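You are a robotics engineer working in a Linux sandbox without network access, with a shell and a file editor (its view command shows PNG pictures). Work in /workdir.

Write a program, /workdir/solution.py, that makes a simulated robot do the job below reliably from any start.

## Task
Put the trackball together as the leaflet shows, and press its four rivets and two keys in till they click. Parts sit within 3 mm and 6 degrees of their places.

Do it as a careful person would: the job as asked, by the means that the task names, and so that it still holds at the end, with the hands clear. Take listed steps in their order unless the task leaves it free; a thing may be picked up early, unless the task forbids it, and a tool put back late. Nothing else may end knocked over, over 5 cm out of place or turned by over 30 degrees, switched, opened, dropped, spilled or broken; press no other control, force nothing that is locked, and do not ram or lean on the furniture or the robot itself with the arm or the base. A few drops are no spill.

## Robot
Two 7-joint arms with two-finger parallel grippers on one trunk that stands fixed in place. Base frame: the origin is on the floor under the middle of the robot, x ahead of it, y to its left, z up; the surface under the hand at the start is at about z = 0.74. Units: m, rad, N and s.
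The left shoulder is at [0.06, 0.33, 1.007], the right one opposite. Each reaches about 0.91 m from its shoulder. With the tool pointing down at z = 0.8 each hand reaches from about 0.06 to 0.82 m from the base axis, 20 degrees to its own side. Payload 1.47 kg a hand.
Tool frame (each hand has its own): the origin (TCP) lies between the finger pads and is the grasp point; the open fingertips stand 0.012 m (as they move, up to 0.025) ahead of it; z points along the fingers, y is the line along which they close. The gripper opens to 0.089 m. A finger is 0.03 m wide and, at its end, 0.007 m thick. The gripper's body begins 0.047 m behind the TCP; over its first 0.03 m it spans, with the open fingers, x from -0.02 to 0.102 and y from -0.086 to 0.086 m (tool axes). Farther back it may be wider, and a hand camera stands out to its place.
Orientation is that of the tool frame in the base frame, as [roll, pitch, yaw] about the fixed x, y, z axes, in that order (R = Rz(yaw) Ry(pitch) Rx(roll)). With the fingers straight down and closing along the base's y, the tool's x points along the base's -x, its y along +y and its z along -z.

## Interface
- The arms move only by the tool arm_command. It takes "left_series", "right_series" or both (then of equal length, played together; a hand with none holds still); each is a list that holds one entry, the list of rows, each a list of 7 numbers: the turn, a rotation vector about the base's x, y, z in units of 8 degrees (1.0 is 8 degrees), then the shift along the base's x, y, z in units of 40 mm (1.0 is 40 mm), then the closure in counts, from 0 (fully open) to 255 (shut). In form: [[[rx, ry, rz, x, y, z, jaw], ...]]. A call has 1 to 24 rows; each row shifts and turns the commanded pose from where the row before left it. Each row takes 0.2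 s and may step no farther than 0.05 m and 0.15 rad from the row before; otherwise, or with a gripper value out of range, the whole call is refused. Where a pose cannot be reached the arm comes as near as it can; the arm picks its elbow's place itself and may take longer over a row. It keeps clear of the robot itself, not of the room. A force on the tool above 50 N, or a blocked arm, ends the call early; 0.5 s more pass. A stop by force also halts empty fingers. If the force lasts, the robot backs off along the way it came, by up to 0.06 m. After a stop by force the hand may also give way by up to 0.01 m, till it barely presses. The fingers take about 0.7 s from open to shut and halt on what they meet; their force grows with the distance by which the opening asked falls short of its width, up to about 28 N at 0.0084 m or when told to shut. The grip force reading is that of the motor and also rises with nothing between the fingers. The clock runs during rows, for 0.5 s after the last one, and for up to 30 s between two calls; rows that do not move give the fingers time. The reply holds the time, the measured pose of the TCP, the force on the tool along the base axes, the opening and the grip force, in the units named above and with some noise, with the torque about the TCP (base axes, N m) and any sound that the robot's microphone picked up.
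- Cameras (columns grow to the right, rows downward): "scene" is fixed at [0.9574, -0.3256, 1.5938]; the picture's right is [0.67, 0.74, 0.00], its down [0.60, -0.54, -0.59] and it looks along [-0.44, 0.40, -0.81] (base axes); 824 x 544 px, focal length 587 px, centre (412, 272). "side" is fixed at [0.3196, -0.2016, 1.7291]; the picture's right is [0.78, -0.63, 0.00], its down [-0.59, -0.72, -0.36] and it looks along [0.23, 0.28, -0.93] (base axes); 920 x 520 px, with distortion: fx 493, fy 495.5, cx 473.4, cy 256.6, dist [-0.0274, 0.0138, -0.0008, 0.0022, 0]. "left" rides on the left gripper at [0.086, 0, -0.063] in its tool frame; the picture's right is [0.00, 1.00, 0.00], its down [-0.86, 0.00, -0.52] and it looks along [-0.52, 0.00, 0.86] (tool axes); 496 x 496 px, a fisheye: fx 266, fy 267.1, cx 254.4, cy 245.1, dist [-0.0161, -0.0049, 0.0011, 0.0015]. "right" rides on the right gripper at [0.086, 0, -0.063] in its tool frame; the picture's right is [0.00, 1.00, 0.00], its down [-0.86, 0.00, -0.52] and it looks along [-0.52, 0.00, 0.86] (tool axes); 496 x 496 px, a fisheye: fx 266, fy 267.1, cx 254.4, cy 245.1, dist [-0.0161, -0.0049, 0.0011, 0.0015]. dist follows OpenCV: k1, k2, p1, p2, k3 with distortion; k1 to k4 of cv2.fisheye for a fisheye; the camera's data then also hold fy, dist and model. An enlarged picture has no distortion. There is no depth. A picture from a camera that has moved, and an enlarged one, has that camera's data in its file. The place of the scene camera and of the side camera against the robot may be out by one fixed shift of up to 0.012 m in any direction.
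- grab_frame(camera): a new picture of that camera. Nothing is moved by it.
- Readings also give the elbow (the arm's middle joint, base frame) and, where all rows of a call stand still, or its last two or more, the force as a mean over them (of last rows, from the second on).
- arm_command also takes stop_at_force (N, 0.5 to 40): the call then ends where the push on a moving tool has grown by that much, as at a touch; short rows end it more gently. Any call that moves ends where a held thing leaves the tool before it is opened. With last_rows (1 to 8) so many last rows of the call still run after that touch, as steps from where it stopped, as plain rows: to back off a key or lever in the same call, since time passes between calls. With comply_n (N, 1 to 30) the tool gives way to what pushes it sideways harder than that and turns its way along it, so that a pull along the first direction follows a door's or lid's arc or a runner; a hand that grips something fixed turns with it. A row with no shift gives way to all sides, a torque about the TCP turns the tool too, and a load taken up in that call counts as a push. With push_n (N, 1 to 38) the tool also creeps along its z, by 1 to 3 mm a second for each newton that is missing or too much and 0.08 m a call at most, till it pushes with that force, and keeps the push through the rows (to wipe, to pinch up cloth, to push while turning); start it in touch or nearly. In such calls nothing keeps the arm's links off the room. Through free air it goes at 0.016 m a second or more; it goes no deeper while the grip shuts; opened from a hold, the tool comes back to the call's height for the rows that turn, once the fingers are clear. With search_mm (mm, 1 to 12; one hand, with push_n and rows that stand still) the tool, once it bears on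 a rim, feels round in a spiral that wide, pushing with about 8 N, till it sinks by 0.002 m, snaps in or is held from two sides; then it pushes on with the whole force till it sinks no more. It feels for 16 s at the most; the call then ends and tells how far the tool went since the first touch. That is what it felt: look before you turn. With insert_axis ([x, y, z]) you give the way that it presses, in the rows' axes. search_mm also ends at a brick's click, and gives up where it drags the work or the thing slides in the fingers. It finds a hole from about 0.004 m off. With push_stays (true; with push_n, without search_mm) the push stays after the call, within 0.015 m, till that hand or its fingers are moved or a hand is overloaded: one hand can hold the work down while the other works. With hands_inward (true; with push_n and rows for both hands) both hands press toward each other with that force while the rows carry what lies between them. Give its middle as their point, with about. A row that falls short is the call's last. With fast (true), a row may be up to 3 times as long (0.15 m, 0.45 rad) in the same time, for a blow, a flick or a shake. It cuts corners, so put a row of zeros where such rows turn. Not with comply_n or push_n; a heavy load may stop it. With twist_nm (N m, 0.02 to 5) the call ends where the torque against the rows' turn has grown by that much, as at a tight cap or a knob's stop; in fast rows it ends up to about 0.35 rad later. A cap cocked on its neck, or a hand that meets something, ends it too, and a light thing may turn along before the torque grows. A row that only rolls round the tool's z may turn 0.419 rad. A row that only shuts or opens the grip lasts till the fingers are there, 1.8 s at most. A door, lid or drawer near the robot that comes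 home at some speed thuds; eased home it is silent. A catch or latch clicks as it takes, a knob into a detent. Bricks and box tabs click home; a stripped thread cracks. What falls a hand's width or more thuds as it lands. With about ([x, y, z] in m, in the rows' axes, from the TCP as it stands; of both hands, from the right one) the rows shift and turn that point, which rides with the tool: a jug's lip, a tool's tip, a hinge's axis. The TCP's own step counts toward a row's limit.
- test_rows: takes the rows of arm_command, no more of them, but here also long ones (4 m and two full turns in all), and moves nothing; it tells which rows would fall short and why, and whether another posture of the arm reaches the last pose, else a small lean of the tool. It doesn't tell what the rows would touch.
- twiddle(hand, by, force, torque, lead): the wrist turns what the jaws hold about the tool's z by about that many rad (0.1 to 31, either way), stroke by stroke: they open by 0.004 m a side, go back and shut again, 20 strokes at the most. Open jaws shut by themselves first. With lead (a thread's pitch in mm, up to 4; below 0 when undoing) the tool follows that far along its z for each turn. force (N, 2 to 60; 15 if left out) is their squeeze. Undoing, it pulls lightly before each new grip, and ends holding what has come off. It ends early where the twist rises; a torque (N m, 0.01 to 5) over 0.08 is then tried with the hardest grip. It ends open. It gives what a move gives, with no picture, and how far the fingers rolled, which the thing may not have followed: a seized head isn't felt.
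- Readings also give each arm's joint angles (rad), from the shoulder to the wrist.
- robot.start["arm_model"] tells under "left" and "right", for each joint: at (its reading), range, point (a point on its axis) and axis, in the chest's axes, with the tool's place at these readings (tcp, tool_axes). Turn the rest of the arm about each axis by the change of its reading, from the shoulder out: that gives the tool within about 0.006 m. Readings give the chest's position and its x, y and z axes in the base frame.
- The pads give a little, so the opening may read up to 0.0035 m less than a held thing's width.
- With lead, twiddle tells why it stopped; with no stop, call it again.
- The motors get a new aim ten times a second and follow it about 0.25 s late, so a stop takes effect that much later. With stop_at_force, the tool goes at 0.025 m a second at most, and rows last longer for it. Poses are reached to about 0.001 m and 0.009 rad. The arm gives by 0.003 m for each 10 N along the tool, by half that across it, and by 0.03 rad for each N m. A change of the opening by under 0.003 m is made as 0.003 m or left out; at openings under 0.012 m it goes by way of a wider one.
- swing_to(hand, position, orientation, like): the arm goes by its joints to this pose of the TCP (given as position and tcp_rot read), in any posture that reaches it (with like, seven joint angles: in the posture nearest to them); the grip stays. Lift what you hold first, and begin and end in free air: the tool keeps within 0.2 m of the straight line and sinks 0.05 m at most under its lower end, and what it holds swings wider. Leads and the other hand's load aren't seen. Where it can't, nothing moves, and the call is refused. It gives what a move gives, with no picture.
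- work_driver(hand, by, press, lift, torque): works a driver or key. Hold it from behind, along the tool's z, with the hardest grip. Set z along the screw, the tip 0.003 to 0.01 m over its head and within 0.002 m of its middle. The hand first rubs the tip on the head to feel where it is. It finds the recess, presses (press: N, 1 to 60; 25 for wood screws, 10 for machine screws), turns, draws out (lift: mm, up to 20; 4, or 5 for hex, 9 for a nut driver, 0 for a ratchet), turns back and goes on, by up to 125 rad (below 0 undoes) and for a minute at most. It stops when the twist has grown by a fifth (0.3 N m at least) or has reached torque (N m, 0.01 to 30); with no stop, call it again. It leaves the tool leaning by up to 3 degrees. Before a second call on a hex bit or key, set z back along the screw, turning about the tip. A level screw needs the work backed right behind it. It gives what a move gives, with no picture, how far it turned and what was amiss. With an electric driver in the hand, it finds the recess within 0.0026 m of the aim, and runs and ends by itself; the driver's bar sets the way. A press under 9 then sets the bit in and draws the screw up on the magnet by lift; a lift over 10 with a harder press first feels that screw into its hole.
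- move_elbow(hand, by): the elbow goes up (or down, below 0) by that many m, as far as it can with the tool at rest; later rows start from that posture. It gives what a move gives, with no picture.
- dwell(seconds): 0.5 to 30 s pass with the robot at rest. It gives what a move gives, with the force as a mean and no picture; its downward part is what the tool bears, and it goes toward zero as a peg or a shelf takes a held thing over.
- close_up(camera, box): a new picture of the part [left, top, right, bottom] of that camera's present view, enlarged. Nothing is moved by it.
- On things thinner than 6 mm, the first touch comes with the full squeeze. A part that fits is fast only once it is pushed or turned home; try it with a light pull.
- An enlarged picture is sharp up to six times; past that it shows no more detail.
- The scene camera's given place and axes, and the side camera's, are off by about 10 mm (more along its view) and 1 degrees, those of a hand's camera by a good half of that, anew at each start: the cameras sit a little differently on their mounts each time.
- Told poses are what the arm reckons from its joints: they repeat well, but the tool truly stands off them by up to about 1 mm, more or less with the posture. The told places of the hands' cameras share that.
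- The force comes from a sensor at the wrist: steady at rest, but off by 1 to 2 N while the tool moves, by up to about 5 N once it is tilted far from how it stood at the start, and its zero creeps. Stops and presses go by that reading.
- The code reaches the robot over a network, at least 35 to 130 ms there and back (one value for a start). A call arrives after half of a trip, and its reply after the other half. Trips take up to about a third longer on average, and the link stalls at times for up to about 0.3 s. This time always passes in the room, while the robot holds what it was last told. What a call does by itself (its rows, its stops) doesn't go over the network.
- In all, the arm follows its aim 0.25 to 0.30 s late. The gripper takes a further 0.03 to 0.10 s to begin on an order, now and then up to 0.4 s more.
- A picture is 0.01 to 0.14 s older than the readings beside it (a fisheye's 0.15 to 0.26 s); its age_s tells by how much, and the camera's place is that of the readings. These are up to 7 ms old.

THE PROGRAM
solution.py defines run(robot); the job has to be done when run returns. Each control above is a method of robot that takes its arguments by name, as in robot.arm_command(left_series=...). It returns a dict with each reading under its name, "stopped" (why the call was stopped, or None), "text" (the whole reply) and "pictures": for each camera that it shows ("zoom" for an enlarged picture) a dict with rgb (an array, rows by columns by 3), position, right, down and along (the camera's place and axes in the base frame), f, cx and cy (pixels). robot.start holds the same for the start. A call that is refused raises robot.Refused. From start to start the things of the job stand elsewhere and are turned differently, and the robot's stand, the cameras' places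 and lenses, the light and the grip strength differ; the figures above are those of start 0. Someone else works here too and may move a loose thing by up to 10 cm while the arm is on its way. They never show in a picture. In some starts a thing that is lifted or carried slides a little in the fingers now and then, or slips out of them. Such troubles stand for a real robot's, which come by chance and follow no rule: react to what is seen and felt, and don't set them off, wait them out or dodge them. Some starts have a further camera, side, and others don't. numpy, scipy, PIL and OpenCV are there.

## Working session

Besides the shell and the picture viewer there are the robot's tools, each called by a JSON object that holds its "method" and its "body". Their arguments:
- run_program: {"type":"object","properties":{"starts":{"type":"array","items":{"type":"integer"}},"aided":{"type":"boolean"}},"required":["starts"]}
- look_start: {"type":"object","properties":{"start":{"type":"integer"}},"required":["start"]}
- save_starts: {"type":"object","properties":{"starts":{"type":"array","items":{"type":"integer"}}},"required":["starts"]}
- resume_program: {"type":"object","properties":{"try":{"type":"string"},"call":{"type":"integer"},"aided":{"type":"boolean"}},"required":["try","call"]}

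Start 0 reads:
time_s: 0.0
left_position: [0.4598, 0.2725, 1.0067]
left_tcp_rot: [-3.141, 0.001, 3.142]
left_ft_force: [0.0, 0.0, 0.0]
left_torque: [0.0, 0.0, 0.0]
left_finger_gap: 0.0887
left_grasp_force: 0.0
left_joint angles: [1.443, -0.606, -1.056, 2.152, -0.534, 1.351, -2.539]
left_elbow: [0.0869, 0.4801, 1.2631]
right_position: [0.3715, -0.1234, 1.0696]
right_tcp_rot: [-3.141, 0.001, -3.14]
right_ft_force: [0.0, 0.0, 0.0]
right_torque: [0.0, 0.0, 0.0]
right_finger_gap: 0.0887
right_grasp_force: 0.1
right_joint angles: [1.082, -0.394, -0.403, 2.1, -0.154, 1.408, -2.41]
right_elbow: [0.0462, -0.3999, 1.2961]
chest position: [0.0001, 0.0001, 1.0068]
chest axes: [[1.0, 0.0004, 0.0], [-0.0004, 1.0, 0.0], [0.0, 0.0, 1.0]]
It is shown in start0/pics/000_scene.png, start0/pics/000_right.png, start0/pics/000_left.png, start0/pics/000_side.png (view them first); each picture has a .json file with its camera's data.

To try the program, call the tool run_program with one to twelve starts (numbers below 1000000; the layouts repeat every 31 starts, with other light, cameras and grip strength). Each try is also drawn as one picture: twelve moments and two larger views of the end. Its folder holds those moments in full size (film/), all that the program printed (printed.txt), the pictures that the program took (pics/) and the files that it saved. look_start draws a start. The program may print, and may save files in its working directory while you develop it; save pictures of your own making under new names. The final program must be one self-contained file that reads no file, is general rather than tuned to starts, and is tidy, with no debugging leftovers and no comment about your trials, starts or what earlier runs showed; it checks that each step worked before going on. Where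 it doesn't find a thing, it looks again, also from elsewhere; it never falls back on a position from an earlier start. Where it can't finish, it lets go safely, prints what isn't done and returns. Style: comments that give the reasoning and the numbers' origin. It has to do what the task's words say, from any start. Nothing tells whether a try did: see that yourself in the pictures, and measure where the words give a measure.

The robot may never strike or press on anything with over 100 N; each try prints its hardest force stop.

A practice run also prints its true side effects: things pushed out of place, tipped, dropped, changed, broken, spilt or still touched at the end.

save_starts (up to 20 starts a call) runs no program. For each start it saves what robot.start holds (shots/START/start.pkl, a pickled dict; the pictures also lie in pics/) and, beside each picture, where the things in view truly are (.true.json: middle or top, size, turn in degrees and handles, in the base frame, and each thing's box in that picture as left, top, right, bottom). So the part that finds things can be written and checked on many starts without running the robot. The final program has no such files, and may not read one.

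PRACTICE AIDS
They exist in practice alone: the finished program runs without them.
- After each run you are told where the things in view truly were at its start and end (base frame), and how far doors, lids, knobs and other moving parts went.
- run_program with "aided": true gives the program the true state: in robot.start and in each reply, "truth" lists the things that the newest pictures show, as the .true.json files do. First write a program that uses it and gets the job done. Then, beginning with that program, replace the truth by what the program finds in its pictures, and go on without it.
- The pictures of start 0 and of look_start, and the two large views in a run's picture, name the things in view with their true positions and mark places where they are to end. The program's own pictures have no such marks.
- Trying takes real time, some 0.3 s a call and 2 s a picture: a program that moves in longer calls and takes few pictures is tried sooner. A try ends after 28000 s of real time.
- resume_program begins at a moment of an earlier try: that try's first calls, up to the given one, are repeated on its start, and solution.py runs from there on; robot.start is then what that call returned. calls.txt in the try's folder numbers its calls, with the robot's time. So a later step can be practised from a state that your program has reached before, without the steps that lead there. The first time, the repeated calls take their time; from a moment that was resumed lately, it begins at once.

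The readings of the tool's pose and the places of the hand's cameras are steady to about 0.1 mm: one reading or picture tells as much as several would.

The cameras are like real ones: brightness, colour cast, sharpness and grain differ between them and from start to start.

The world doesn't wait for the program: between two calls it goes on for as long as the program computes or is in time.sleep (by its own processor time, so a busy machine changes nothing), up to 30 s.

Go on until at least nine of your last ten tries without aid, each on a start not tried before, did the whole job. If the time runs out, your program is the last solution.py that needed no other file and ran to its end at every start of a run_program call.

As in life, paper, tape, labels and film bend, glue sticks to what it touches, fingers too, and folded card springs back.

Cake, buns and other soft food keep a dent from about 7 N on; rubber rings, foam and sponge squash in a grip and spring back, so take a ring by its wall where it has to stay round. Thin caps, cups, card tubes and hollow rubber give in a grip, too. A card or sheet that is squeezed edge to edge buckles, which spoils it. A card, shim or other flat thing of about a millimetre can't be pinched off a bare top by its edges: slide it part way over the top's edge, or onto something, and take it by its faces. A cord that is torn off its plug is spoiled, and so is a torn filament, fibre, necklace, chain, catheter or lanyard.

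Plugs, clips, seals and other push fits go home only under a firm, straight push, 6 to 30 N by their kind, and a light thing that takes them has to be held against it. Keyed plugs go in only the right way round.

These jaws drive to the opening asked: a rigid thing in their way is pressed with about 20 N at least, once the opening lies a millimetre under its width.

```bash
cd /workdir; ls -laR . | head -50; cat start0/pics/*.json; nproc; free -g; python3 -c "import cv2, scipy, numpy; print(cv2.__version__, scipy.__version__, numpy.__version__)"; pip list 2>/dev/null
```

```text
.:
total 16
drwxr-xr-x  4 agent agent 4096 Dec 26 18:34 .
drwxr-xr-x 22 root  root  4096 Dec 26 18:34 ..
drwxr-xr-x  2 agent agent 4096 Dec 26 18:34 pics
drwxr-xr-x  3 agent agent 4096 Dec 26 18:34 start0

./pics:
total 8
drwxr-xr-x 2 agent agent 4096 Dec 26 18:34 .
drwxr-xr-x 4 agent agent 4096 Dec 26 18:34 ..

./start0:
total 12
drwxr-xr-x 3 agent agent 4096 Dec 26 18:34 .
drwxr-xr-x 4 agent agent 4096 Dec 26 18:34 ..
drwxr-xr-x 2 agent agent 4096 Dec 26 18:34 pics

./start0/pics:
total 2104
drwxr-xr-x 2 agent agent   4096 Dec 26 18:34 .
drwxr-xr-x 3 agent agent   4096 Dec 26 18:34 ..
-rw-r--r-- 1 agent agent    270 Jan  1  1970 000_left.json
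-rw-r--r-- 1 agent agent 328882 Jan  1  1970 000_left.png
-rw-r--r-- 1 agent agent    273 Jan  1  1970 000_right.json
-rw-r--r-- 1 agent agent 411068 Jan  1  1970 000_right.png
-rw-r--r-- 1 agent agent    196 Jan  1  1970 000_scene.json
-rw-r--r-- 1 agent agent 725044 Jan  1  1970 000_scene.png
-rw-r--r-- 1 agent agent    276 Jan  1  1970 000_side.json
-rw-r--r-- 1 agent agent 652149 Jan  1  1970 000_side.png
{"position": [0.3736, 0.272, 1.0703], "right": [0.0012, 1.0, 0.001], "down": [0.8547, -0.0015, 0.5193], "along": [0.5193, 0.0003, -0.8547], "f": 266.0, "cx": 254.4, "cy": 245.1, "fy": 267.1, "dist": [-0.0161, -0.0049, 0.0011, 0.0015], "model": "fisheye", "age_s": 0.241}{"position": [0.2849, -0.1241, 1.1327], "right": [0.0002, 1.0, 0.0009], "down": [0.8553, -0.0005, 0.5182], "along": [0.5182, 0.0006, -0.8553], "f": 266.0, "cx": 254.4, "cy": 245.1, "fy": 267.1, "dist": [-0.0161, -0.0049, 0.0011, 0.0015], "model": "fisheye", "age_s": 0.224}{"position": [0.9574, -0.3256, 1.5938], "right": [0.672, 0.7405, 0.0], "down": [0.5986, -0.5432, -0.5888], "along": [-0.436, 0.3957, -0.8083], "f": 587.1, "cx": 412.0, "cy": 272.0, "age_s": 0.035}{"position": [0.3196, -0.2016, 1.7291], "right": [0.7751, -0.6319, 0.0], "down": [-0.5897, -0.7234, -0.359], "along": [0.2269, 0.2783, -0.9333], "f": 493.0, "cx": 473.4, "cy": 256.6, "fy": 495.5, "dist": [-0.0274, 0.0138, -0.0008, 0.0022, 0], "model": "radial", "age_s": 0.03}2
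               total        used        free      shared  buff/cache   available
Mem:               3           0           3           0           0           3
Swap:              0           0           0
4.12.0 1.16.1 2.3.5
```

View /workdir/start0/pics/000_scene.png

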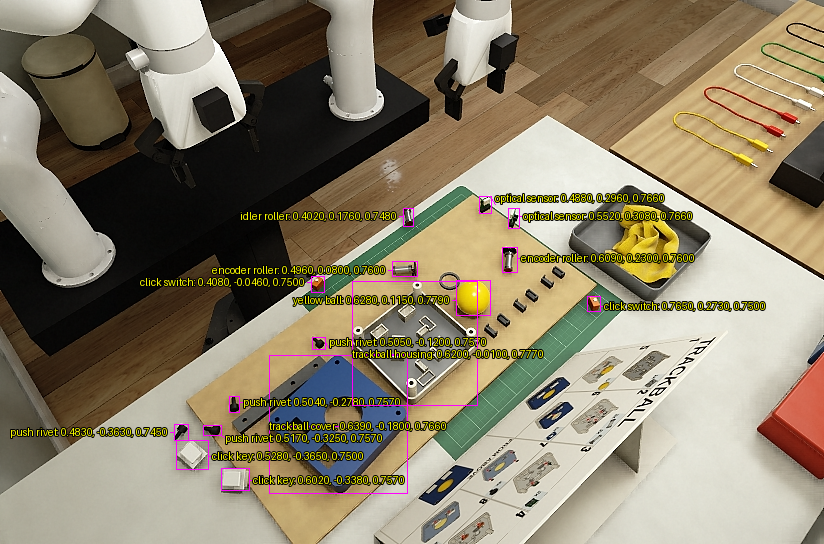

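View /workdir/start0/pics/000_side.png

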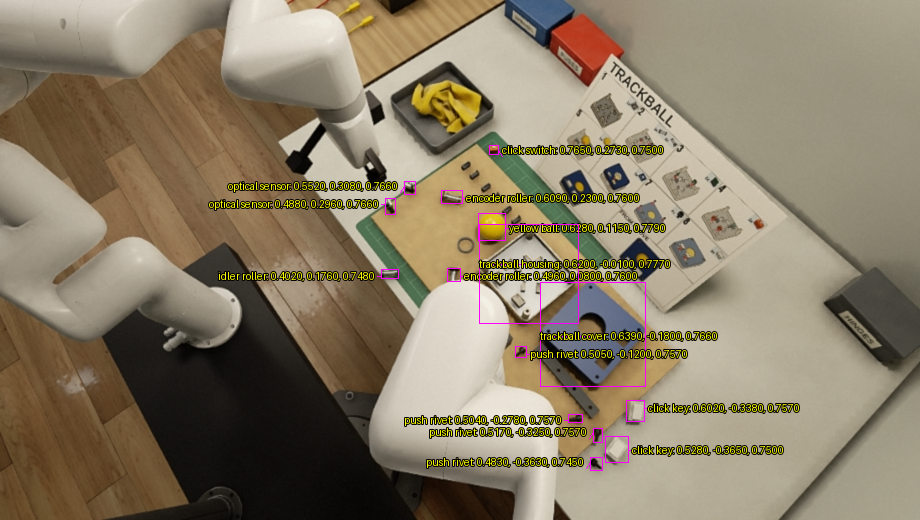

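View /workdir/start0/pics/000_left.png

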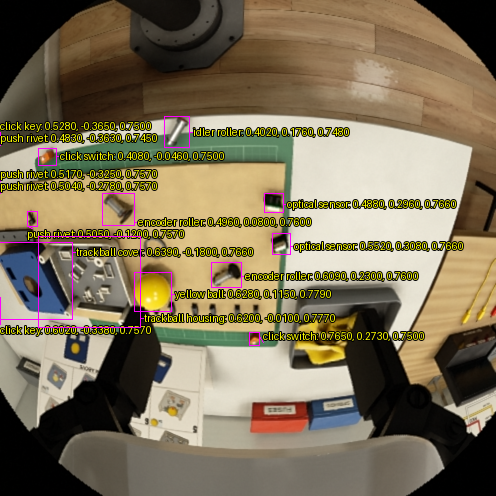

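View /workdir/start0/pics/000_right.png

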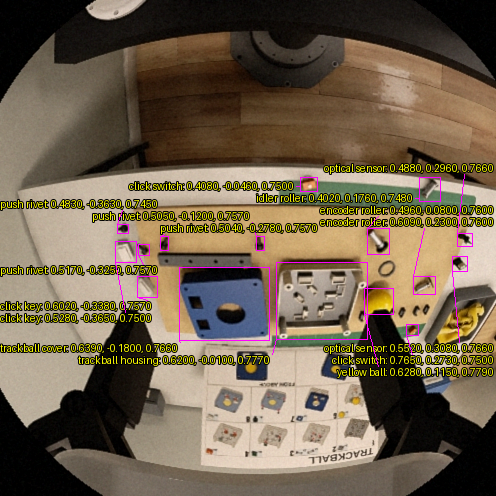

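{"method": "save_starts", "body": {"starts": [0,1,2,3,4,5,6,7,8,9,10,11,12,13,14,15,16,17,18,19]}}

```text
shots/0: start.pkl, pics/000_scene.true.json, pics/000_right.true.json, pics/000_left.true.json, pics/000_side.true.json
shots/1: start.pkl, pics/000_scene.true.json, pics/000_right.true.json, pics/000_left.true.json, pics/000_side.true.json
shots/2: start.pkl, pics/000_scene.true.json, pics/000_right.true.json, pics/000_left.true.json, pics/000_side.true.json
shots/3: start.pkl, pics/000_scene.true.json, pics/000_right.true.json, pics/000_left.true.json, pics/000_side.true.json
shots/4: start.pkl, pics/000_scene.true.json, pics/000_right.true.json, pics/000_left.true.json, pics/000_side.true.json
shots/5: start.pkl, pics/000_scene.true.json, pics/000_right.true.json, pics/000_left.true.json, pics/000_side.true.json
shots/6: start.pkl, pics/000_scene.true.json, pics/000_right.true.json, pics/000_left.true.json, pics/000_side.true.json
shots/7: start.pkl, pics/000_scene.true.json, pics/000_right.true.json, pics/000_left.true.json, pics/000_side.true.json
shots/8: start.pkl, pics/000_scene.true.json, pics/000_right.true.json, pics/000_left.true.json, pics/000_side.true.json
shots/9: start.pkl, pics/000_scene.true.json, pics/000_right.true.json, pics/000_left.true.json, pics/000_side.true.json
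shots/10: start.pkl, pics/000_scene.true.json, pics/000_right.true.json, pics/000_left.true.json, pics/000_side.true.json
shots/11: start.pkl, pics/000_scene.true.json, pics/000_right.true.json, pics/000_left.true.json, pics/000_side.true.json
shots/12: start.pkl, pics/000_scene.true.json, pics/000_right.true.json, pics/000_left.true.json, pics/000_side.true.json
shots/13: start.pkl, pics/000_scene.true.json, pics/000_right.true.json, pics/000_left.true.json, pics/000_side.true.json
shots/14: start.pkl, pics/000_scene.true.json, pics/000_right.true.json, pics/000_left.true.json, pics/000_side.true.json
shots/15: start.pkl, pics/000_scene.true.json, pics/000_right.true.json, pics/000_left.true.json, pics/000_side.true.json
shots/16: start.pkl, pics/000_scene.true.json, pics/000_right.true.json, pics/000_left.true.json, pics/000_side.true.json
shots/17: start.pkl, pics/000_scene.true.json, pics/000_right.true.json, pics/000_left.true.json, pics/000_side.true.json
shots/18: start.pkl, pics/000_scene.true.json, pics/000_right.true.json, pics/000_left.true.json, pics/000_side.true.json
shots/19: start.pkl, pics/000_scene.true.json, pics/000_right.true.json, pics/000_left.true.json, pics/000_side.true.json
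```

{"method": "save_starts", "body": {"starts": [20,21,22,23,24,25,26,27,28,29,30]}}

```text
shots/20: start.pkl, pics/000_scene.true.json, pics/000_right.true.json, pics/000_left.true.json, pics/000_side.true.json
shots/21: start.pkl, pics/000_scene.true.json, pics/000_right.true.json, pics/000_left.true.json, pics/000_side.true.json
shots/22: start.pkl, pics/000_scene.true.json, pics/000_right.true.json, pics/000_left.true.json, pics/000_side.true.json
shots/23: start.pkl, pics/000_scene.true.json, pics/000_right.true.json, pics/000_left.true.json, pics/000_side.true.json
shots/24: start.pkl, pics/000_scene.true.json, pics/000_right.true.json, pics/000_left.true.json, pics/000_side.true.json
shots/25: start.pkl, pics/000_scene.true.json, pics/000_right.true.json, pics/000_left.true.json, pics/000_side.true.json
shots/26: start.pkl, pics/000_scene.true.json, pics/000_right.true.json, pics/000_left.true.json, pics/000_side.true.json
shots/27: start.pkl, pics/000_scene.true.json, pics/000_right.true.json, pics/000_left.true.json, pics/000_side.true.json
shots/28: start.pkl, pics/000_scene.true.json, pics/000_right.true.json, pics/000_left.true.json, pics/000_side.true.json
shots/29: start.pkl, pics/000_scene.true.json, pics/000_right.true.json, pics/000_left.true.json, pics/000_side.true.json
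shots/30: start.pkl, pics/000_scene.true.json, pics/000_right.true.json, pics/000_left.true.json, pics/000_side.true.json
```

```bash
cd /workdir; ls -R shots/0 shots/1; cat shots/0/pics/000_scene.true.json; python3 -c "
import pickle
s=pickle.load(open('shots/0/start.pkl','rb'))
for k,v in s.items():
    if k=='pictures':
        for c,p in v.items(): print(c,{a:(b if a!='rgb' else b.shape) for a,b in p.items()})
    else: print(k,':',v)
"
```

```text
shots/0:
pics
start.pkl

shots/0/pics:
000_left.json
000_left.png
000_left.true.json
000_right.json
000_right.png
000_right.true.json
000_scene.json
000_scene.png
000_scene.true.json
000_side.json
000_side.png
000_side.true.json

shots/1:
pics
start.pkl

shots/1/pics:
000_left.json
000_left.png
000_left.true.json
000_right.json
000_right.png
000_right.true.json
000_scene.json
000_scene.png
000_scene.true.json
000_side.json
000_side.png
000_side.true.json
{"time_s": 0.0, "things": [{"name": "encoder roller", "centre": [0.609, 0.23, 0.76], "size": [0.041, 0.026, 0.026], "yaw": 129.0, "tilt": 7, "foot_top_z": [0.745, 0.776], "box": [502, 247, 517, 272]}, {"name": "encoder roller", "centre": [0.496, 0.08, 0.76], "size": [0.041, 0.026, 0.026], "yaw": 46.0, "tilt": 7, "foot_top_z": [0.745, 0.776], "box": [392, 261, 417, 276]}, {"name": "idler roller", "centre": [0.402, 0.176, 0.748], "size": [0.034, 0.016, 0.016], "yaw": -35.0, "tilt": 112, "foot_top_z": [0.738, 0.758], "box": [403, 208, 413, 226]}, {"name": "optical sensor", "centre": [0.552, 0.308, 0.766], "size": [0.022, 0.014, 0.032], "yaw": 116.0, "tilt": 0, "foot_top_z": [0.75, 0.782], "box": [508, 208, 519, 228]}, {"name": "optical sensor", "centre": [0.488, 0.296, 0.766], "size": [0.022, 0.014, 0.032], "yaw": -100.0, "tilt": 0, "foot_top_z": [0.75, 0.782], "box": [479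, 196, 491, 213]}, {"name": "click switch", "centre": [0.408, -0.046, 0.75], "size": [0.02, 0.012, 0.02], "yaw": 105.0, "tilt": 0, "foot_top_z": [0.74, 0.76], "box": [311, 276, 324, 292]}, {"name": "click switch", "centre": [0.765, 0.273, 0.75], "size": [0.02, 0.012, 0.02], "yaw": -31.0, "tilt": 0, "foot_top_z": [0.74, 0.76], "box": [587, 296, 600, 311]}, {"name": "yellow ball", "centre": [0.628, 0.115, 0.779], "size": [0.057, 0.057, 0.057], "yaw": 12.0, "tilt": 0, "foot_top_z": [0.75, 0.807], "box": [456, 280, 490, 315]}, {"name": "trackball cover", "centre": [0.639, -0.18, 0.766], "size": [0.15, 0.146, 0.033], "yaw": 6.0, "tilt": 0, "foot_top_z": [0.75, 0.783], "box": [269, 355, 407, 493]}, {"name": "push rivet", "centre": [0.505, -0.12, 0.757], "size": [0.014, 0.014, 0.023], "yaw": -86.0, "tilt": 90, "foot_top_z": [0.749, 0.765], "box": [312, 337, 325, 349]}, {"name": "push rivet", "centre": [0.504, -0.278, 0.757], "size": [0.014, 0.014, 0.023], "yaw": -119.0, "tilt": 90, "foot_top_z": [0.749, 0.765], "box": [229, 396, 239, 412]}, {"name": "push rivet", "centre": [0.517, -0.325, 0.757], "size": [0.014, 0.014, 0.023], "yaw": -52.0, "tilt": 90, "foot_top_z": [0.749, 0.765], "box": [203, 425, 221, 435]}, {"name": "push rivet", "centre": [0.483, -0.363, 0.745], "size": [0.014, 0.014, 0.023], "yaw": -111.0, "tilt": 73, "foot_top_z": [0.734, 0.757], "box": [174, 424, 188, 440]}, {"name": "click key", "centre": [0.602, -0.338, 0.757], "size": [0.036, 0.028, 0.02], "yaw": -139.0, "tilt": 24, "foot_top_z": [0.738, 0.775], "box": [221, 468, 249, 490]}, {"name": "click key", "centre": [0.528, -0.365, 0.75], "size": [0.036, 0.028, 0.02], "yaw": 11.0, "tilt": 0, "foot_top_z": [0.74, 0.76], "box": [176, 440, 208, 469]}, {"name": "trackball housing", "centre": [0.62, -0.01, 0.777],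 "size": [0.15, 0.146, 0.054], "yaw": -90.0, "tilt": 0, "foot_top_z": [0.75, 0.804], "box": [352, 281, 477, 405]}]}stopped : None
text : time_s: 0.0
left_position: [0.4598, 0.2725, 1.0067]
left_tcp_rot: [-3.141, 0.001, 3.142]
left_ft_force: [0.0, 0.0, 0.0]
left_torque: [0.0, 0.0, 0.0]
left_finger_gap: 0.0887
left_grasp_force: 0.0
left_joint angles: [1.443, -0.606, -1.056, 2.152, -0.534, 1.351, -2.539]
left_elbow: [0.0869, 0.4801, 1.2631]
right_position: [0.3715, -0.1234, 1.0696]
right_tcp_rot: [-3.141, 0.001, -3.14]
right_ft_force: [0.0, 0.0, 0.0]
right_torque: [0.0, 0.0, 0.0]
right_finger_gap: 0.0887
right_grasp_force: 0.1
right_joint angles: [1.082, -0.394, -0.403, 2.1, -0.154, 1.408, -2.41]
right_elbow: [0.0462, -0.3999, 1.2961]
chest position: [0.0001, 0.0001, 1.0068]
chest axes: [[1.0, 0.0004, 0.0], [-0.0004, 1.0, 0.0], [0.0, 0.0, 1.0]]
time_s : 0.0
left_position : [0.4598, 0.2725, 1.0067]
left_tcp_rot : [-3.141, 0.001, 3.142]
left_ft_force : [0.0, 0.0, 0.0]
left_torque : [0.0, 0.0, 0.0]
left_finger_gap : 0.0887
left_grasp_force : 0.0
left_joint angles : [1.443, -0.606, -1.056, 2.152, -0.534, 1.351, -2.539]
left_elbow : [0.0869, 0.4801, 1.2631]
right_position : [0.3715, -0.1234, 1.0696]
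right_tcp_rot : [-3.141, 0.001, -3.14]
right_ft_force : [0.0, 0.0, 0.0]
right_torque : [0.0, 0.0, 0.0]
right_finger_gap : 0.0887
right_grasp_force : 0.1
right_joint angles : [1.082, -0.394, -0.403, 2.1, -0.154, 1.408, -2.41]
right_elbow : [0.0462, -0.3999, 1.2961]
chest position : [0.0001, 0.0001, 1.0068]
chest axes : [[1.0, 0.0004, 0.0], [-0.0004, 1.0, 0.0], [0.0, 0.0, 1.0]]
scene {'position': array([ 0.9574, -0.3256,  1.5938]), 'right': array([0.672 , 0.7405, 0.    ]), 'down': array([ 0.5986, -0.5432, -0.5888]), 'along': array([-0.436 ,  0.3957, -0.8083]), 'f': 587.1, 'cx': 412.0, 'cy': 272.0, 'age_s': 0.035, 'rgb': (544, 824, 3)}
right {'position': array([ 0.2849, -0.1241,  1.1327]), 'right': array([2.e-04, 1.e+00, 9.e-04]), 'down': array([ 8.553e-01, -5.000e-04,  5.182e-01]), 'along': array([ 5.182e-01,  6.000e-04, -8.553e-01]), 'f': 266.0, 'cx': 254.4, 'cy': 245.1, 'fy': 267.1, 'dist': array([-0.0161, -0.0049,  0.0011,  0.0015]), 'model': 'fisheye', 'age_s': 0.224, 'rgb': (496, 496, 3)}
left {'position': array([0.3736, 0.272 , 1.0703]), 'right': array([0.0012, 1.    , 0.001 ]), 'down': array([ 0.8547, -0.0015,  0.5193]), 'along': array([ 5.193e-01,  3.000e-04, -8.547e-01]), 'f': 266.0, 'cx': 254.4, 'cy': 245.1, 'fy': 267.1, 'dist': array([-0.0161, -0.0049,  0.0011,  0.0015]), 'model': 'fisheye', 'age_s': 0.241, 'rgb': (496, 496, 3)}
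side {'position': array([ 0.3196, -0.2016,  1.7291]), 'right': array([ 0.7751, -0.6319,  0.    ]), 'down': array([-0.5897, -0.7234, -0.359 ]), 'along': array([ 0.2269,  0.2783, -0.9333]), 'f': 493.0, 'cx': 473.4, 'cy': 256.6, 'fy': 495.5, 'dist': array([-0.0274,  0.0138, -0.0008,  0.0022,  0.    ]), 'model': 'radial', 'age_s': 0.03, 'rgb': (520, 920, 3)}
arm_model : {'left': {'at': [1.44286, -0.60528, -1.05645, 2.15217, -0.53337, 1.35071, -2.5398], 'range': [[-3.05433, 3.05433], [-2.02458, 2.05949], [-3.05433, 3.05433], [-0.05236, 3.15905], [-3.05433, 3.05433], [-1.65806, 3.10669], [-3.05433, 3.05433]], 'point': [[0.06, 0.33, 0.0], [0.06, 0.33, 0.0], [0.0387, 0.4953, 0.241], [0.0868, 0.4801, 0.2556], [0.3966, 0.3151, 0.2463], [0.3966, 0.3151, 0.2463], [0.4594, 0.2721, 0.1494]], 'axis': [[0.0, 0.0, -1.0], [0.9918, 0.1276, 0.0], [0.0726, -0.5643, -0.8224], [0.3966, 0.7729, -0.4953], [-0.8047, 0.5524, 0.2176], [0.5662, 0.8243, 0.0011], [-0.0013, -0.0004, 1.0]], 'slides': [False, False, False, False, False, False, False], 'tcp': [0.4596, 0.2722, -0.0004], 'tool_axes': [[-1.0, 0.0001, -0.0013], [0.0001, 1.0, 0.0004], [0.0013, 0.0004, -1.0]]}, 'right': {'at': [1.08228, -0.39462, -0.40352, 2.10015, -0.15341, 1.40883, -2.41047], 'range': [[-3.05433, 3.05433], [-2.02458, 2.05949], [-3.05433, 3.05433], [-0.05236, 3.15905], [-3.05433, 3.05433], [-1.65806, 3.10669], [-3.05433, 3.05433]], 'point': [[0.06, -0.33, 0.0], [0.06, -0.33, 0.0], [0.0071, -0.4295, 0.2705], [0.0463, -0.3998, 0.289], [0.3148, -0.1745, 0.3095], [0.3148, -0.1745, 0.3095], [0.3714, -0.1237, 0.2125]], 'axis': [[0.0, 0.0, 1.0], [-0.8831, 0.4692, 0.0], [-0.1804, -0.3396, 0.9231], [-0.642, 0.7517, 0.151], [0.7343, 0.6595, -0.161], [-0.6682, 0.744, 0.0002], [0.0001, 0.0003, -1.0]], 'slides': [False, False, False, False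, False, False, False], 'tcp': [0.3714, -0.1237, 0.0627], 'tool_axes': [[-1.0, -0.0006, -0.0001], [-0.0006, 1.0, 0.0003], [0.0001, 0.0003, -1.0]]}}
```

```bash
cd /workdir; cat > summ.py <<'E'
import json,glob,pickle,numpy as np
for s in range(31):
    th={}
    for f in glob.glob(f'shots/{s}/pics/*.true.json'):
        for t in json.load(open(f))['things']:
            th[(t['name'],tuple(t['centre']))]=t
    st=pickle.load(open(f'shots/{s}/start.pkl','rb'))
    print('== start',s,list(st['pictures']),st['left_position'],st['right_position'],len(th))
    for k in sorted(th):
        t=th[k]; print('   ',t['name'],t['centre'],t['size'],t['yaw'],t['tilt'],t['foot_top_z'], {a:b for a,b in t.items() if a not in ('name','centre','size','yaw','tilt','foot_top_z','box')} or '')
E
python3 summ.py > summ.txt; head -120 summ.txt; grep == summ.txt
```

```text
== start 0 ['scene', 'right', 'left', 'side'] [0.4598, 0.2725, 1.0067] [0.3715, -0.1234, 1.0696] 16
    click key [0.528, -0.365, 0.75] [0.036, 0.028, 0.02] 11.0 0 [0.74, 0.76] 
    click key [0.602, -0.338, 0.757] [0.036, 0.028, 0.02] -139.0 24 [0.738, 0.775] 
    click switch [0.408, -0.046, 0.75] [0.02, 0.012, 0.02] 105.0 0 [0.74, 0.76] 
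    click switch [0.765, 0.273, 0.75] [0.02, 0.012, 0.02] -31.0 0 [0.74, 0.76] 
    encoder roller [0.496, 0.08, 0.76] [0.041, 0.026, 0.026] 46.0 7 [0.745, 0.776] 
    encoder roller [0.609, 0.23, 0.76] [0.041, 0.026, 0.026] 129.0 7 [0.745, 0.776] 
    idler roller [0.402, 0.176, 0.748] [0.034, 0.016, 0.016] -35.0 112 [0.738, 0.758] 
    optical sensor [0.488, 0.296, 0.766] [0.022, 0.014, 0.032] -100.0 0 [0.75, 0.782] 
    optical sensor [0.552, 0.308, 0.766] [0.022, 0.014, 0.032] 116.0 0 [0.75, 0.782] 
    push rivet [0.483, -0.363, 0.745] [0.014, 0.014, 0.023] -111.0 73 [0.734, 0.757] 
    push rivet [0.504, -0.278, 0.757] [0.014, 0.014, 0.023] -119.0 90 [0.749, 0.765] 
    push rivet [0.505, -0.12, 0.757] [0.014, 0.014, 0.023] -86.0 90 [0.749, 0.765] 
    push rivet [0.517, -0.325, 0.757] [0.014, 0.014, 0.023] -52.0 90 [0.749, 0.765] 
    trackball cover [0.639, -0.18, 0.766] [0.15, 0.146, 0.033] 6.0 0 [0.75, 0.783] 
    trackball housing [0.62, -0.01, 0.777] [0.15, 0.146, 0.054] -90.0 0 [0.75, 0.804] 
    yellow ball [0.628, 0.115, 0.779] [0.057, 0.057, 0.057] 12.0 0 [0.75, 0.807] 
== start 1 ['scene', 'right', 'left', 'side'] [0.3567, 0.1619, 1.091] [0.4278, -0.1771, 1.0775] 16
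    click key [0.504, -0.282, 0.76] [0.036, 0.028, 0.02] 141.0 0 [0.75, 0.77] 
    click key [0.664, -0.146, 0.76] [0.036, 0.028, 0.02] -121.0 0 [0.75, 0.77] 
    click switch [0.551, 0.299, 0.76] [0.02, 0.012, 0.02] -150.0 0 [0.75, 0.77] 
    click switch [0.722, -0.007, 0.76] [0.02, 0.012, 0.02] -18.0 0 [0.75, 0.77] 
    encoder roller [0.475, 0.231, 0.76] [0.041, 0.026, 0.026] 77.0 7 [0.745, 0.776] 
    encoder roller [0.773, 0.248, 0.75] [0.041, 0.026, 0.026] 98.0 7 [0.735, 0.766] 
    idler roller [0.557, 0.091, 0.758] [0.034, 0.016, 0.016] -6.0 0 [0.75, 0.766] 
    optical sensor [0.733, 0.032, 0.766] [0.022, 0.014, 0.032] 12.0 0 [0.75, 0.782] 
    optical sensor [0.738, -0.046, 0.766] [0.022, 0.014, 0.032] -91.0 0 [0.75, 0.782] 
    push rivet [0.509, -0.144, 0.757] [0.014, 0.014, 0.023] 113.0 90 [0.75, 0.764] 
    push rivet [0.521, -0.359, 0.745] [0.014, 0.014, 0.023] 81.0 73 [0.734, 0.757] 
    push rivet [0.58, -0.177, 0.757] [0.014, 0.014, 0.023] -120.0 90 [0.75, 0.764] 
    push rivet [0.602, -0.124, 0.757] [0.014, 0.014, 0.023] -11.0 90 [0.75, 0.764] 
    trackball cover [0.667, -0.317, 0.766] [0.15, 0.146, 0.033] -56.0 0 [0.75, 0.783] 
    trackball housing [0.62, -0.01, 0.777] [0.15, 0.146, 0.054] -90.0 0 [0.75, 0.804] 
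    yellow ball [0.499, -0.075, 0.779] [0.057, 0.057, 0.057] -82.0 0 [0.75, 0.807] 
== start 2 ['scene', 'right', 'left', 'side'] [0.3799, 0.0948, 1.0959] [0.3781, -0.2665, 1.0723] 15
    click key [0.529, -0.154, 0.76] [0.036, 0.028, 0.02] -177.0 0 [0.75, 0.77] 
    click key [0.535, -0.25, 0.76] [0.036, 0.028, 0.02] -90.0 0 [0.75, 0.77] 
    click switch [0.506, -0.079, 0.76] [0.02, 0.012, 0.02] 173.0 0 [0.75, 0.77] 
    click switch [0.628, 0.249, 0.76] [0.02, 0.012, 0.02] -36.0 0 [0.75, 0.77] 
    encoder roller [0.556, 0.131, 0.76] [0.041, 0.026, 0.026] -137.0 7 [0.745, 0.776] 
    encoder roller [0.622, 0.11, 0.761] [0.041, 0.026, 0.026] 123.0 57 [0.741, 0.781] 
    idler roller [0.474, 0.076, 0.748] [0.034, 0.016, 0.016] 69.0 0 [0.74, 0.756] 
    optical sensor [0.549, 0.22, 0.766] [0.022, 0.014, 0.032] 97.0 0 [0.75, 0.782] 
    optical sensor [0.551, 0.285, 0.766] [0.022, 0.014, 0.032] -175.0 0 [0.75, 0.782] 
    push rivet [0.529, -0.295, 0.757] [0.014, 0.014, 0.023] 31.0 90 [0.749, 0.765] 
    push rivet [0.566, -0.366, 0.746] [0.014, 0.014, 0.023] 38.0 72 [0.735, 0.756] 
    push rivet [0.608, -0.327, 0.757] [0.014, 0.014, 0.023] 72.0 90 [0.749, 0.765] 
    push rivet [0.636, -0.356, 0.746] [0.014, 0.014, 0.023] 34.0 72 [0.735, 0.756] 
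    trackball cover [0.717, -0.213, 0.766] [0.15, 0.146, 0.033] 79.0 0 [0.75, 0.783] 
    yellow ball [0.544, -0.01, 0.779] [0.057, 0.057, 0.057] 176.0 0 [0.75, 0.807] 
== start 3 ['scene', 'right', 'left', 'side'] [0.4399, 0.3026, 0.9959] [0.4613, -0.0337, 1.0086] 16
    click key [0.51, -0.244, 0.755] [0.036, 0.028, 0.02] 134.0 19 [0.739, 0.772] 
    click key [0.51, -0.13, 0.76] [0.036, 0.028, 0.02] -126.0 0 [0.75, 0.77] 
    click switch [0.576, 0.261, 0.76] [0.02, 0.012, 0.02] -72.0 0 [0.75, 0.77] 
    click switch [0.738, 0.285, 0.76] [0.02, 0.012, 0.02] -140.0 0 [0.75, 0.77] 
    encoder roller [0.462, 0.417, 0.755] [0.041, 0.026, 0.026] -42.0 22 [0.735, 0.774] 
    encoder roller [0.551, 0.351, 0.76] [0.041, 0.026, 0.026] -161.0 7 [0.745, 0.776] 
    idler roller [0.405, 0.073, 0.748] [0.034, 0.016, 0.016] -47.0 130 [0.737, 0.759] 
    optical sensor [0.454, 0.058, 0.766] [0.022, 0.014, 0.032] -10.0 0 [0.75, 0.782] 
    optical sensor [0.464, 0.322, 0.766] [0.022, 0.014, 0.032] -133.0 0 [0.75, 0.782] 
    push rivet [0.489, -0.182, 0.757] [0.014, 0.014, 0.023] -61.0 90 [0.749, 0.765] 
    push rivet [0.495, -0.022, 0.757] [0.014, 0.014, 0.023] -54.0 90 [0.749, 0.765] 
    push rivet [0.577, -0.028, 0.757] [0.014, 0.014, 0.023] 53.0 90 [0.749, 0.765] 
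    push rivet [0.67, -0.009, 0.757] [0.014, 0.014, 0.023] 74.0 90 [0.749, 0.765] 
    trackball cover [0.657, -0.166, 0.766] [0.15, 0.146, 0.033] 67.0 0 [0.75, 0.783] 
    trackball housing [0.62, 0.09, 0.777] [0.15, 0.146, 0.054] -90.0 0 [0.75, 0.804] 
    yellow ball [0.496, 0.212, 0.779] [0.057, 0.057, 0.057] -61.0 0 [0.75, 0.807] 
== start 4 ['scene', 'right', 'left', 'side'] [0.4318, 0.1666, 1.0732] [0.3996, -0.2334, 1.047] 16
    click key [0.535, -0.23, 0.76] [0.036, 0.028, 0.02] -90.0 0 [0.75, 0.77] 
    click key [0.647, -0.4, 0.753] [0.036, 0.028, 0.02] -38.0 22 [0.739, 0.768] 
    click switch [0.804, 0.144, 0.755] [0.02, 0.012, 0.02] 143.0 38 [0.74, 0.77] 
    click switch [0.821, 0.204, 0.75] [0.02, 0.012, 0.02] 9.0 0 [0.74, 0.76] 
    encoder roller [0.605, 0.323, 0.751] [0.041, 0.026, 0.026] 114.0 105 [0.732, 0.769] 
    encoder roller [0.654, 0.233, 0.76] [0.041, 0.026, 0.026] 80.0 7 [0.745, 0.776] 
    idler roller [0.632, 0.064, 0.76] [0.034, 0.016, 0.016] 128.0 31 [0.747, 0.774] 
    optical sensor [0.474, 0.094, 0.747] [0.022, 0.014, 0.032] -130.0 75 [0.736, 0.758] 
    optical sensor [0.768, 0.11, 0.766] [0.022, 0.014, 0.032] -88.0 0 [0.75, 0.782] 
    push rivet [0.541, -0.177, 0.757] [0.014, 0.014, 0.023] -63.0 90 [0.749, 0.765] 
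    push rivet [0.567, -0.265, 0.757] [0.014, 0.014, 0.023] -91.0 90 [0.749, 0.765] 
    push rivet [0.594, -0.39, 0.751] [0.014, 0.014, 0.023] -86.0 180 [0.74, 0.763] 
    push rivet [0.702, -0.368, 0.757] [0.014, 0.014, 0.023] -46.0 90 [0.749, 0.765] 
    trackball cover [0.695, -0.25, 0.766] [0.15, 0.146, 0.033] -171.0 0 [0.75, 0.783] 
    trackball kit board [0.645, -0.06, 0.752] [0.64, 0.3, 0.025] -90.0 0 [0.74, 0.765] 
    yellow ball [0.542, -0.092, 0.779] [0.057, 0.057, 0.057] 88.0 0 [0.75, 0.807] 
== start 5 ['scene', 'right', 'left', 'side'] [0.4135, 0.2085, 1.0446] [0.3778, -0.1038, 1.0955] 16
    click key [0.586, -0.304, 0.753] [0.036, 0.028, 0.02] 17.0 76 [0.737, 0.769] 
    click key [0.742, -0.301, 0.753] [0.036, 0.028, 0.02] 14.0 76 [0.737, 0.769] 
    click switch [0.607, 0.218, 0.76] [0.02, 0.012, 0.02] 170.0 0 [0.75, 0.77] 
    click switch [0.835, 0.202, 0.76] [0.02, 0.012, 0.02] 9.0 0 [0.75, 0.77] 
    encoder roller [0.542, 0.187, 0.755] [0.041, 0.026, 0.026] 7.0 22 [0.735, 0.774] 
    encoder roller [0.604, 0.141, 0.76] [0.041, 0.026, 0.026] 108.0 7 [0.745, 0.776] 
    idler roller [0.571, 0.302, 0.758] [0.034, 0.016, 0.016] -79.0 0 [0.75, 0.766] 
    optical sensor [0.602, 0.027, 0.766] [0.022, 0.014, 0.032] -33.0 0 [0.75, 0.782] 
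    optical sensor [0.858, 0.286, 0.756] [0.022, 0.014, 0.032] 59.0 0 [0.74, 0.772] 
    push rivet [0.589, -0.109, 0.757] [0.014, 0.014, 0.023] -8.0 90 [0.75, 0.764] 
    push rivet [0.604, -0.051, 0.757] [0.014, 0.014, 0.023] 178.0 90 [0.75, 0.764] 
    push rivet [0.606, -0.189, 0.757] [0.014, 0.014, 0.023] -54.0 90 [0.75, 0.764] 
    push rivet [0.64, -0.071, 0.757] [0.014, 0.014, 0.023] -152.0 90 [0.75, 0.764] 
    trackball cover [0.75, -0.165, 0.766] [0.15, 0.146, 0.033] -90.0 0 [0.75, 0.783] 
    trackball kit board [0.695, 0.04, 0.752] [0.64, 0.3, 0.025] -90.0 0 [0.74, 0.765] 
    yellow ball [0.721, 0.317, 0.779] [0.057, 0.057, 0.057] -67.0 0 [0.75, 0.807] 
== start 6 ['scene', 'right', 'left', 'side'] [0.4859, 0.2223, 0.9979] [0.4301, -0.1717, 1.0625] 16
    click key [0.599, -0.193, 0.76] [0.036, 0.028, 0.02] -158.0 0 [0.75, 0.77] 
    click key [0.643, -0.314, 0.75] [0.036, 0.028, 0.02] -15.0 0 [0.74, 0.76] 
    click switch [0.58, 0.042, 0.76] [0.02, 0.012, 0.02] 109.0 0 [0.75, 0.77] 
    click switch [0.825, 0.262, 0.76] [0.02, 0.012, 0.02] -9.0 0 [0.75, 0.77] 
    encoder roller [0.564, 0.447, 0.751] [0.041, 0.026, 0.026] 69.0 150 [0.731, 0.77] 
    encoder roller [0.901, 0.2, 0.751] [0.041, 0.026, 0.026] 80.0 38 [0.73, 0.771] 
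    idler roller [0.556, -0.005, 0.758] [0.034, 0.016, 0.016] -73.0 19 [0.748, 0.768] 
    optical sensor [0.559, 0.241, 0.766] [0.022, 0.014, 0.032] -20.0 0 [0.75, 0.782] 
    optical sensor [0.616, 0.186, 0.766] [0.022, 0.014, 0.032] 52.0 0 [0.75, 0.782] 
    push rivet [0.583, -0.304, 0.746] [0.014, 0.014, 0.023] -95.0 72 [0.735, 0.756] 
    push rivet [0.621, -0.064, 0.757] [0.014, 0.014, 0.023] -83.0 90 [0.749, 0.765] 
    push rivet [0.623, -0.271, 0.757] [0.014, 0.014, 0.023] -100.0 90 [0.749, 0.765] 
    push rivet [0.64, -0.099, 0.761] [0.014, 0.014, 0.023] -90.0 0 [0.75, 0.773] 
    trackball cover [0.768, -0.206, 0.766] [0.15, 0.146, 0.033] 103.0 0 [0.75, 0.783] 
    trackball kit board [0.695, 0.04, 0.752] [0.64, 0.3, 0.025] -90.0 0 [0.74, 0.765] 
    yellow ball [0.694, 0.197, 0.779] [0.057, 0.057, 0.057] 164.0 0 [0.75, 0.807] 
== start 7 ['scene', 'right', 'left', 'side'] [0.4247, 0.184, 1.0673] [0.3549, -0.1662, 1.0908] 15
    click key [0.546, -0.301, 0.76] [0.036, 0.028, 0.02] 60.0 0 [0.75, 0.77] 
== start 0 ['scene', 'right', 'left', 'side'] [0.4598, 0.2725, 1.0067] [0.3715, -0.1234, 1.0696] 16
== start 1 ['scene', 'right', 'left', 'side'] [0.3567, 0.1619, 1.091] [0.4278, -0.1771, 1.0775] 16
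== start 2 ['scene', 'right', 'left', 'side'] [0.3799, 0.0948, 1.0959] [0.3781, -0.2665, 1.0723] 15
== start 3 ['scene', 'right', 'left', 'side'] [0.4399, 0.3026, 0.9959] [0.4613, -0.0337, 1.0086] 16
== start 4 ['scene', 'right', 'left', 'side'] [0.4318, 0.1666, 1.0732] [0.3996, -0.2334, 1.047] 16
== start 5 ['scene', 'right', 'left', 'side'] [0.4135, 0.2085, 1.0446] [0.3778, -0.1038, 1.0955] 16
== start 6 ['scene', 'right', 'left', 'side'] [0.4859, 0.2223, 0.9979] [0.4301, -0.1717, 1.0625] 16
== start 7 ['scene', 'right', 'left', 'side'] [0.4247, 0.184, 1.0673] [0.3549, -0.1662, 1.0908] 15
== start 8 ['scene', 'right', 'left', 'side'] [0.4281, 0.176, 1.0311] [0.4462, -0.1214, 1.0456] 16
== start 9 ['scene', 'right', 'left', 'side'] [0.4292, 0.3148, 1.0559] [0.4456, -0.1249, 1.0291] 16
== start 10 ['scene', 'right', 'left', 'side'] [0.48, 0.1008, 1.0578] [0.3819, -0.2611, 1.0966] 16
== start 11 ['scene', 'right', 'left', 'side'] [0.43, 0.1707, 1.0763] [0.4449, -0.1269, 1.0259] 16
== start 12 ['scene', 'right', 'left', 'side'] [0.4045, 0.2253, 1.0818] [0.4362, -0.1566, 1.0487] 16
== start 13 ['scene', 'right', 'left', 'side'] [0.462, 0.1782, 1.0271] [0.3918, -0.2459, 1.0587] 16
== start 14 ['scene', 'right', 'left', 'side'] [0.3949, 0.2414, 1.0527] [0.3822, -0.0861, 1.0724] 16
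== start 15 ['scene', 'right', 'left', 'side'] [0.4182, 0.1989, 1.0579] [0.4383, -0.1501, 1.0319] 16
== start 16 ['scene', 'right', 'left', 'side'] [0.4078, 0.2196, 1.0581] [0.4744, -0.1293, 1.0225] 16
== start 17 ['scene', 'right', 'left', 'side'] [0.4403, 0.1427, 1.0302] [0.4082, -0.2179, 1.0678] 16
== start 18 ['scene', 'right', 'left', 'side'] [0.4393, 0.3034, 1.0059] [0.3824, -0.0848, 1.0775] 16
== start 19 ['scene', 'right', 'left', 'side'] [0.3651, 0.1419, 1.09] [0.4344, -0.1606, 1.0692] 16
== start 20 ['scene', 'right', 'left', 'side'] [0.4128, 0.2096, 1.0342] [0.3799, -0.095, 1.0674] 16
== start 21 ['scene', 'right', 'left', 'side'] [0.4165, 0.2021, 1.0771] [0.3805, -0.0917, 1.0869] 16
== start 22 ['scene', 'right', 'left', 'side'] [0.4157, 0.2035, 1.047] [0.4055, -0.223, 1.0647] 16
== start 23 ['scene', 'right', 'left', 'side'] [0.4093, 0.5265, 1.0707] [0.4506, -0.3483, 1.0385] 16
== start 24 ['scene', 'right', 'left', 'side'] [0.3543, 0.1673, 1.1016] [0.4445, -0.1287, 1.0609] 16
== start 25 ['scene', 'right', 'left', 'side'] [0.4542, 0.2353, 1.0039] [0.4424, -0.1353, 1.0272] 16
== start 26 ['scene', 'right', 'left', 'side'] [0.4367, 0.1537, 0.9973] [0.4382, -0.1495, 1.0335] 16
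== start 27 ['scene', 'right', 'left', 'side'] [0.4151, 0.2047, 1.071] [0.3692, -0.1287, 1.0979] 15
== start 28 ['scene', 'right', 'left', 'side'] [0.3869, 0.2534, 1.1011] [0.4463, -0.1223, 1.0146] 16
== start 29 ['scene', 'right', 'left', 'side'] [0.4466, 0.1208, 1.0112] [0.3909, -0.2485, 1.0876] 16
== start 30 ['scene', 'right', 'left', 'side'] [0.4614, 0.6548, 1.0486] [0.4267, -0.2528, 1.0154] 16
```

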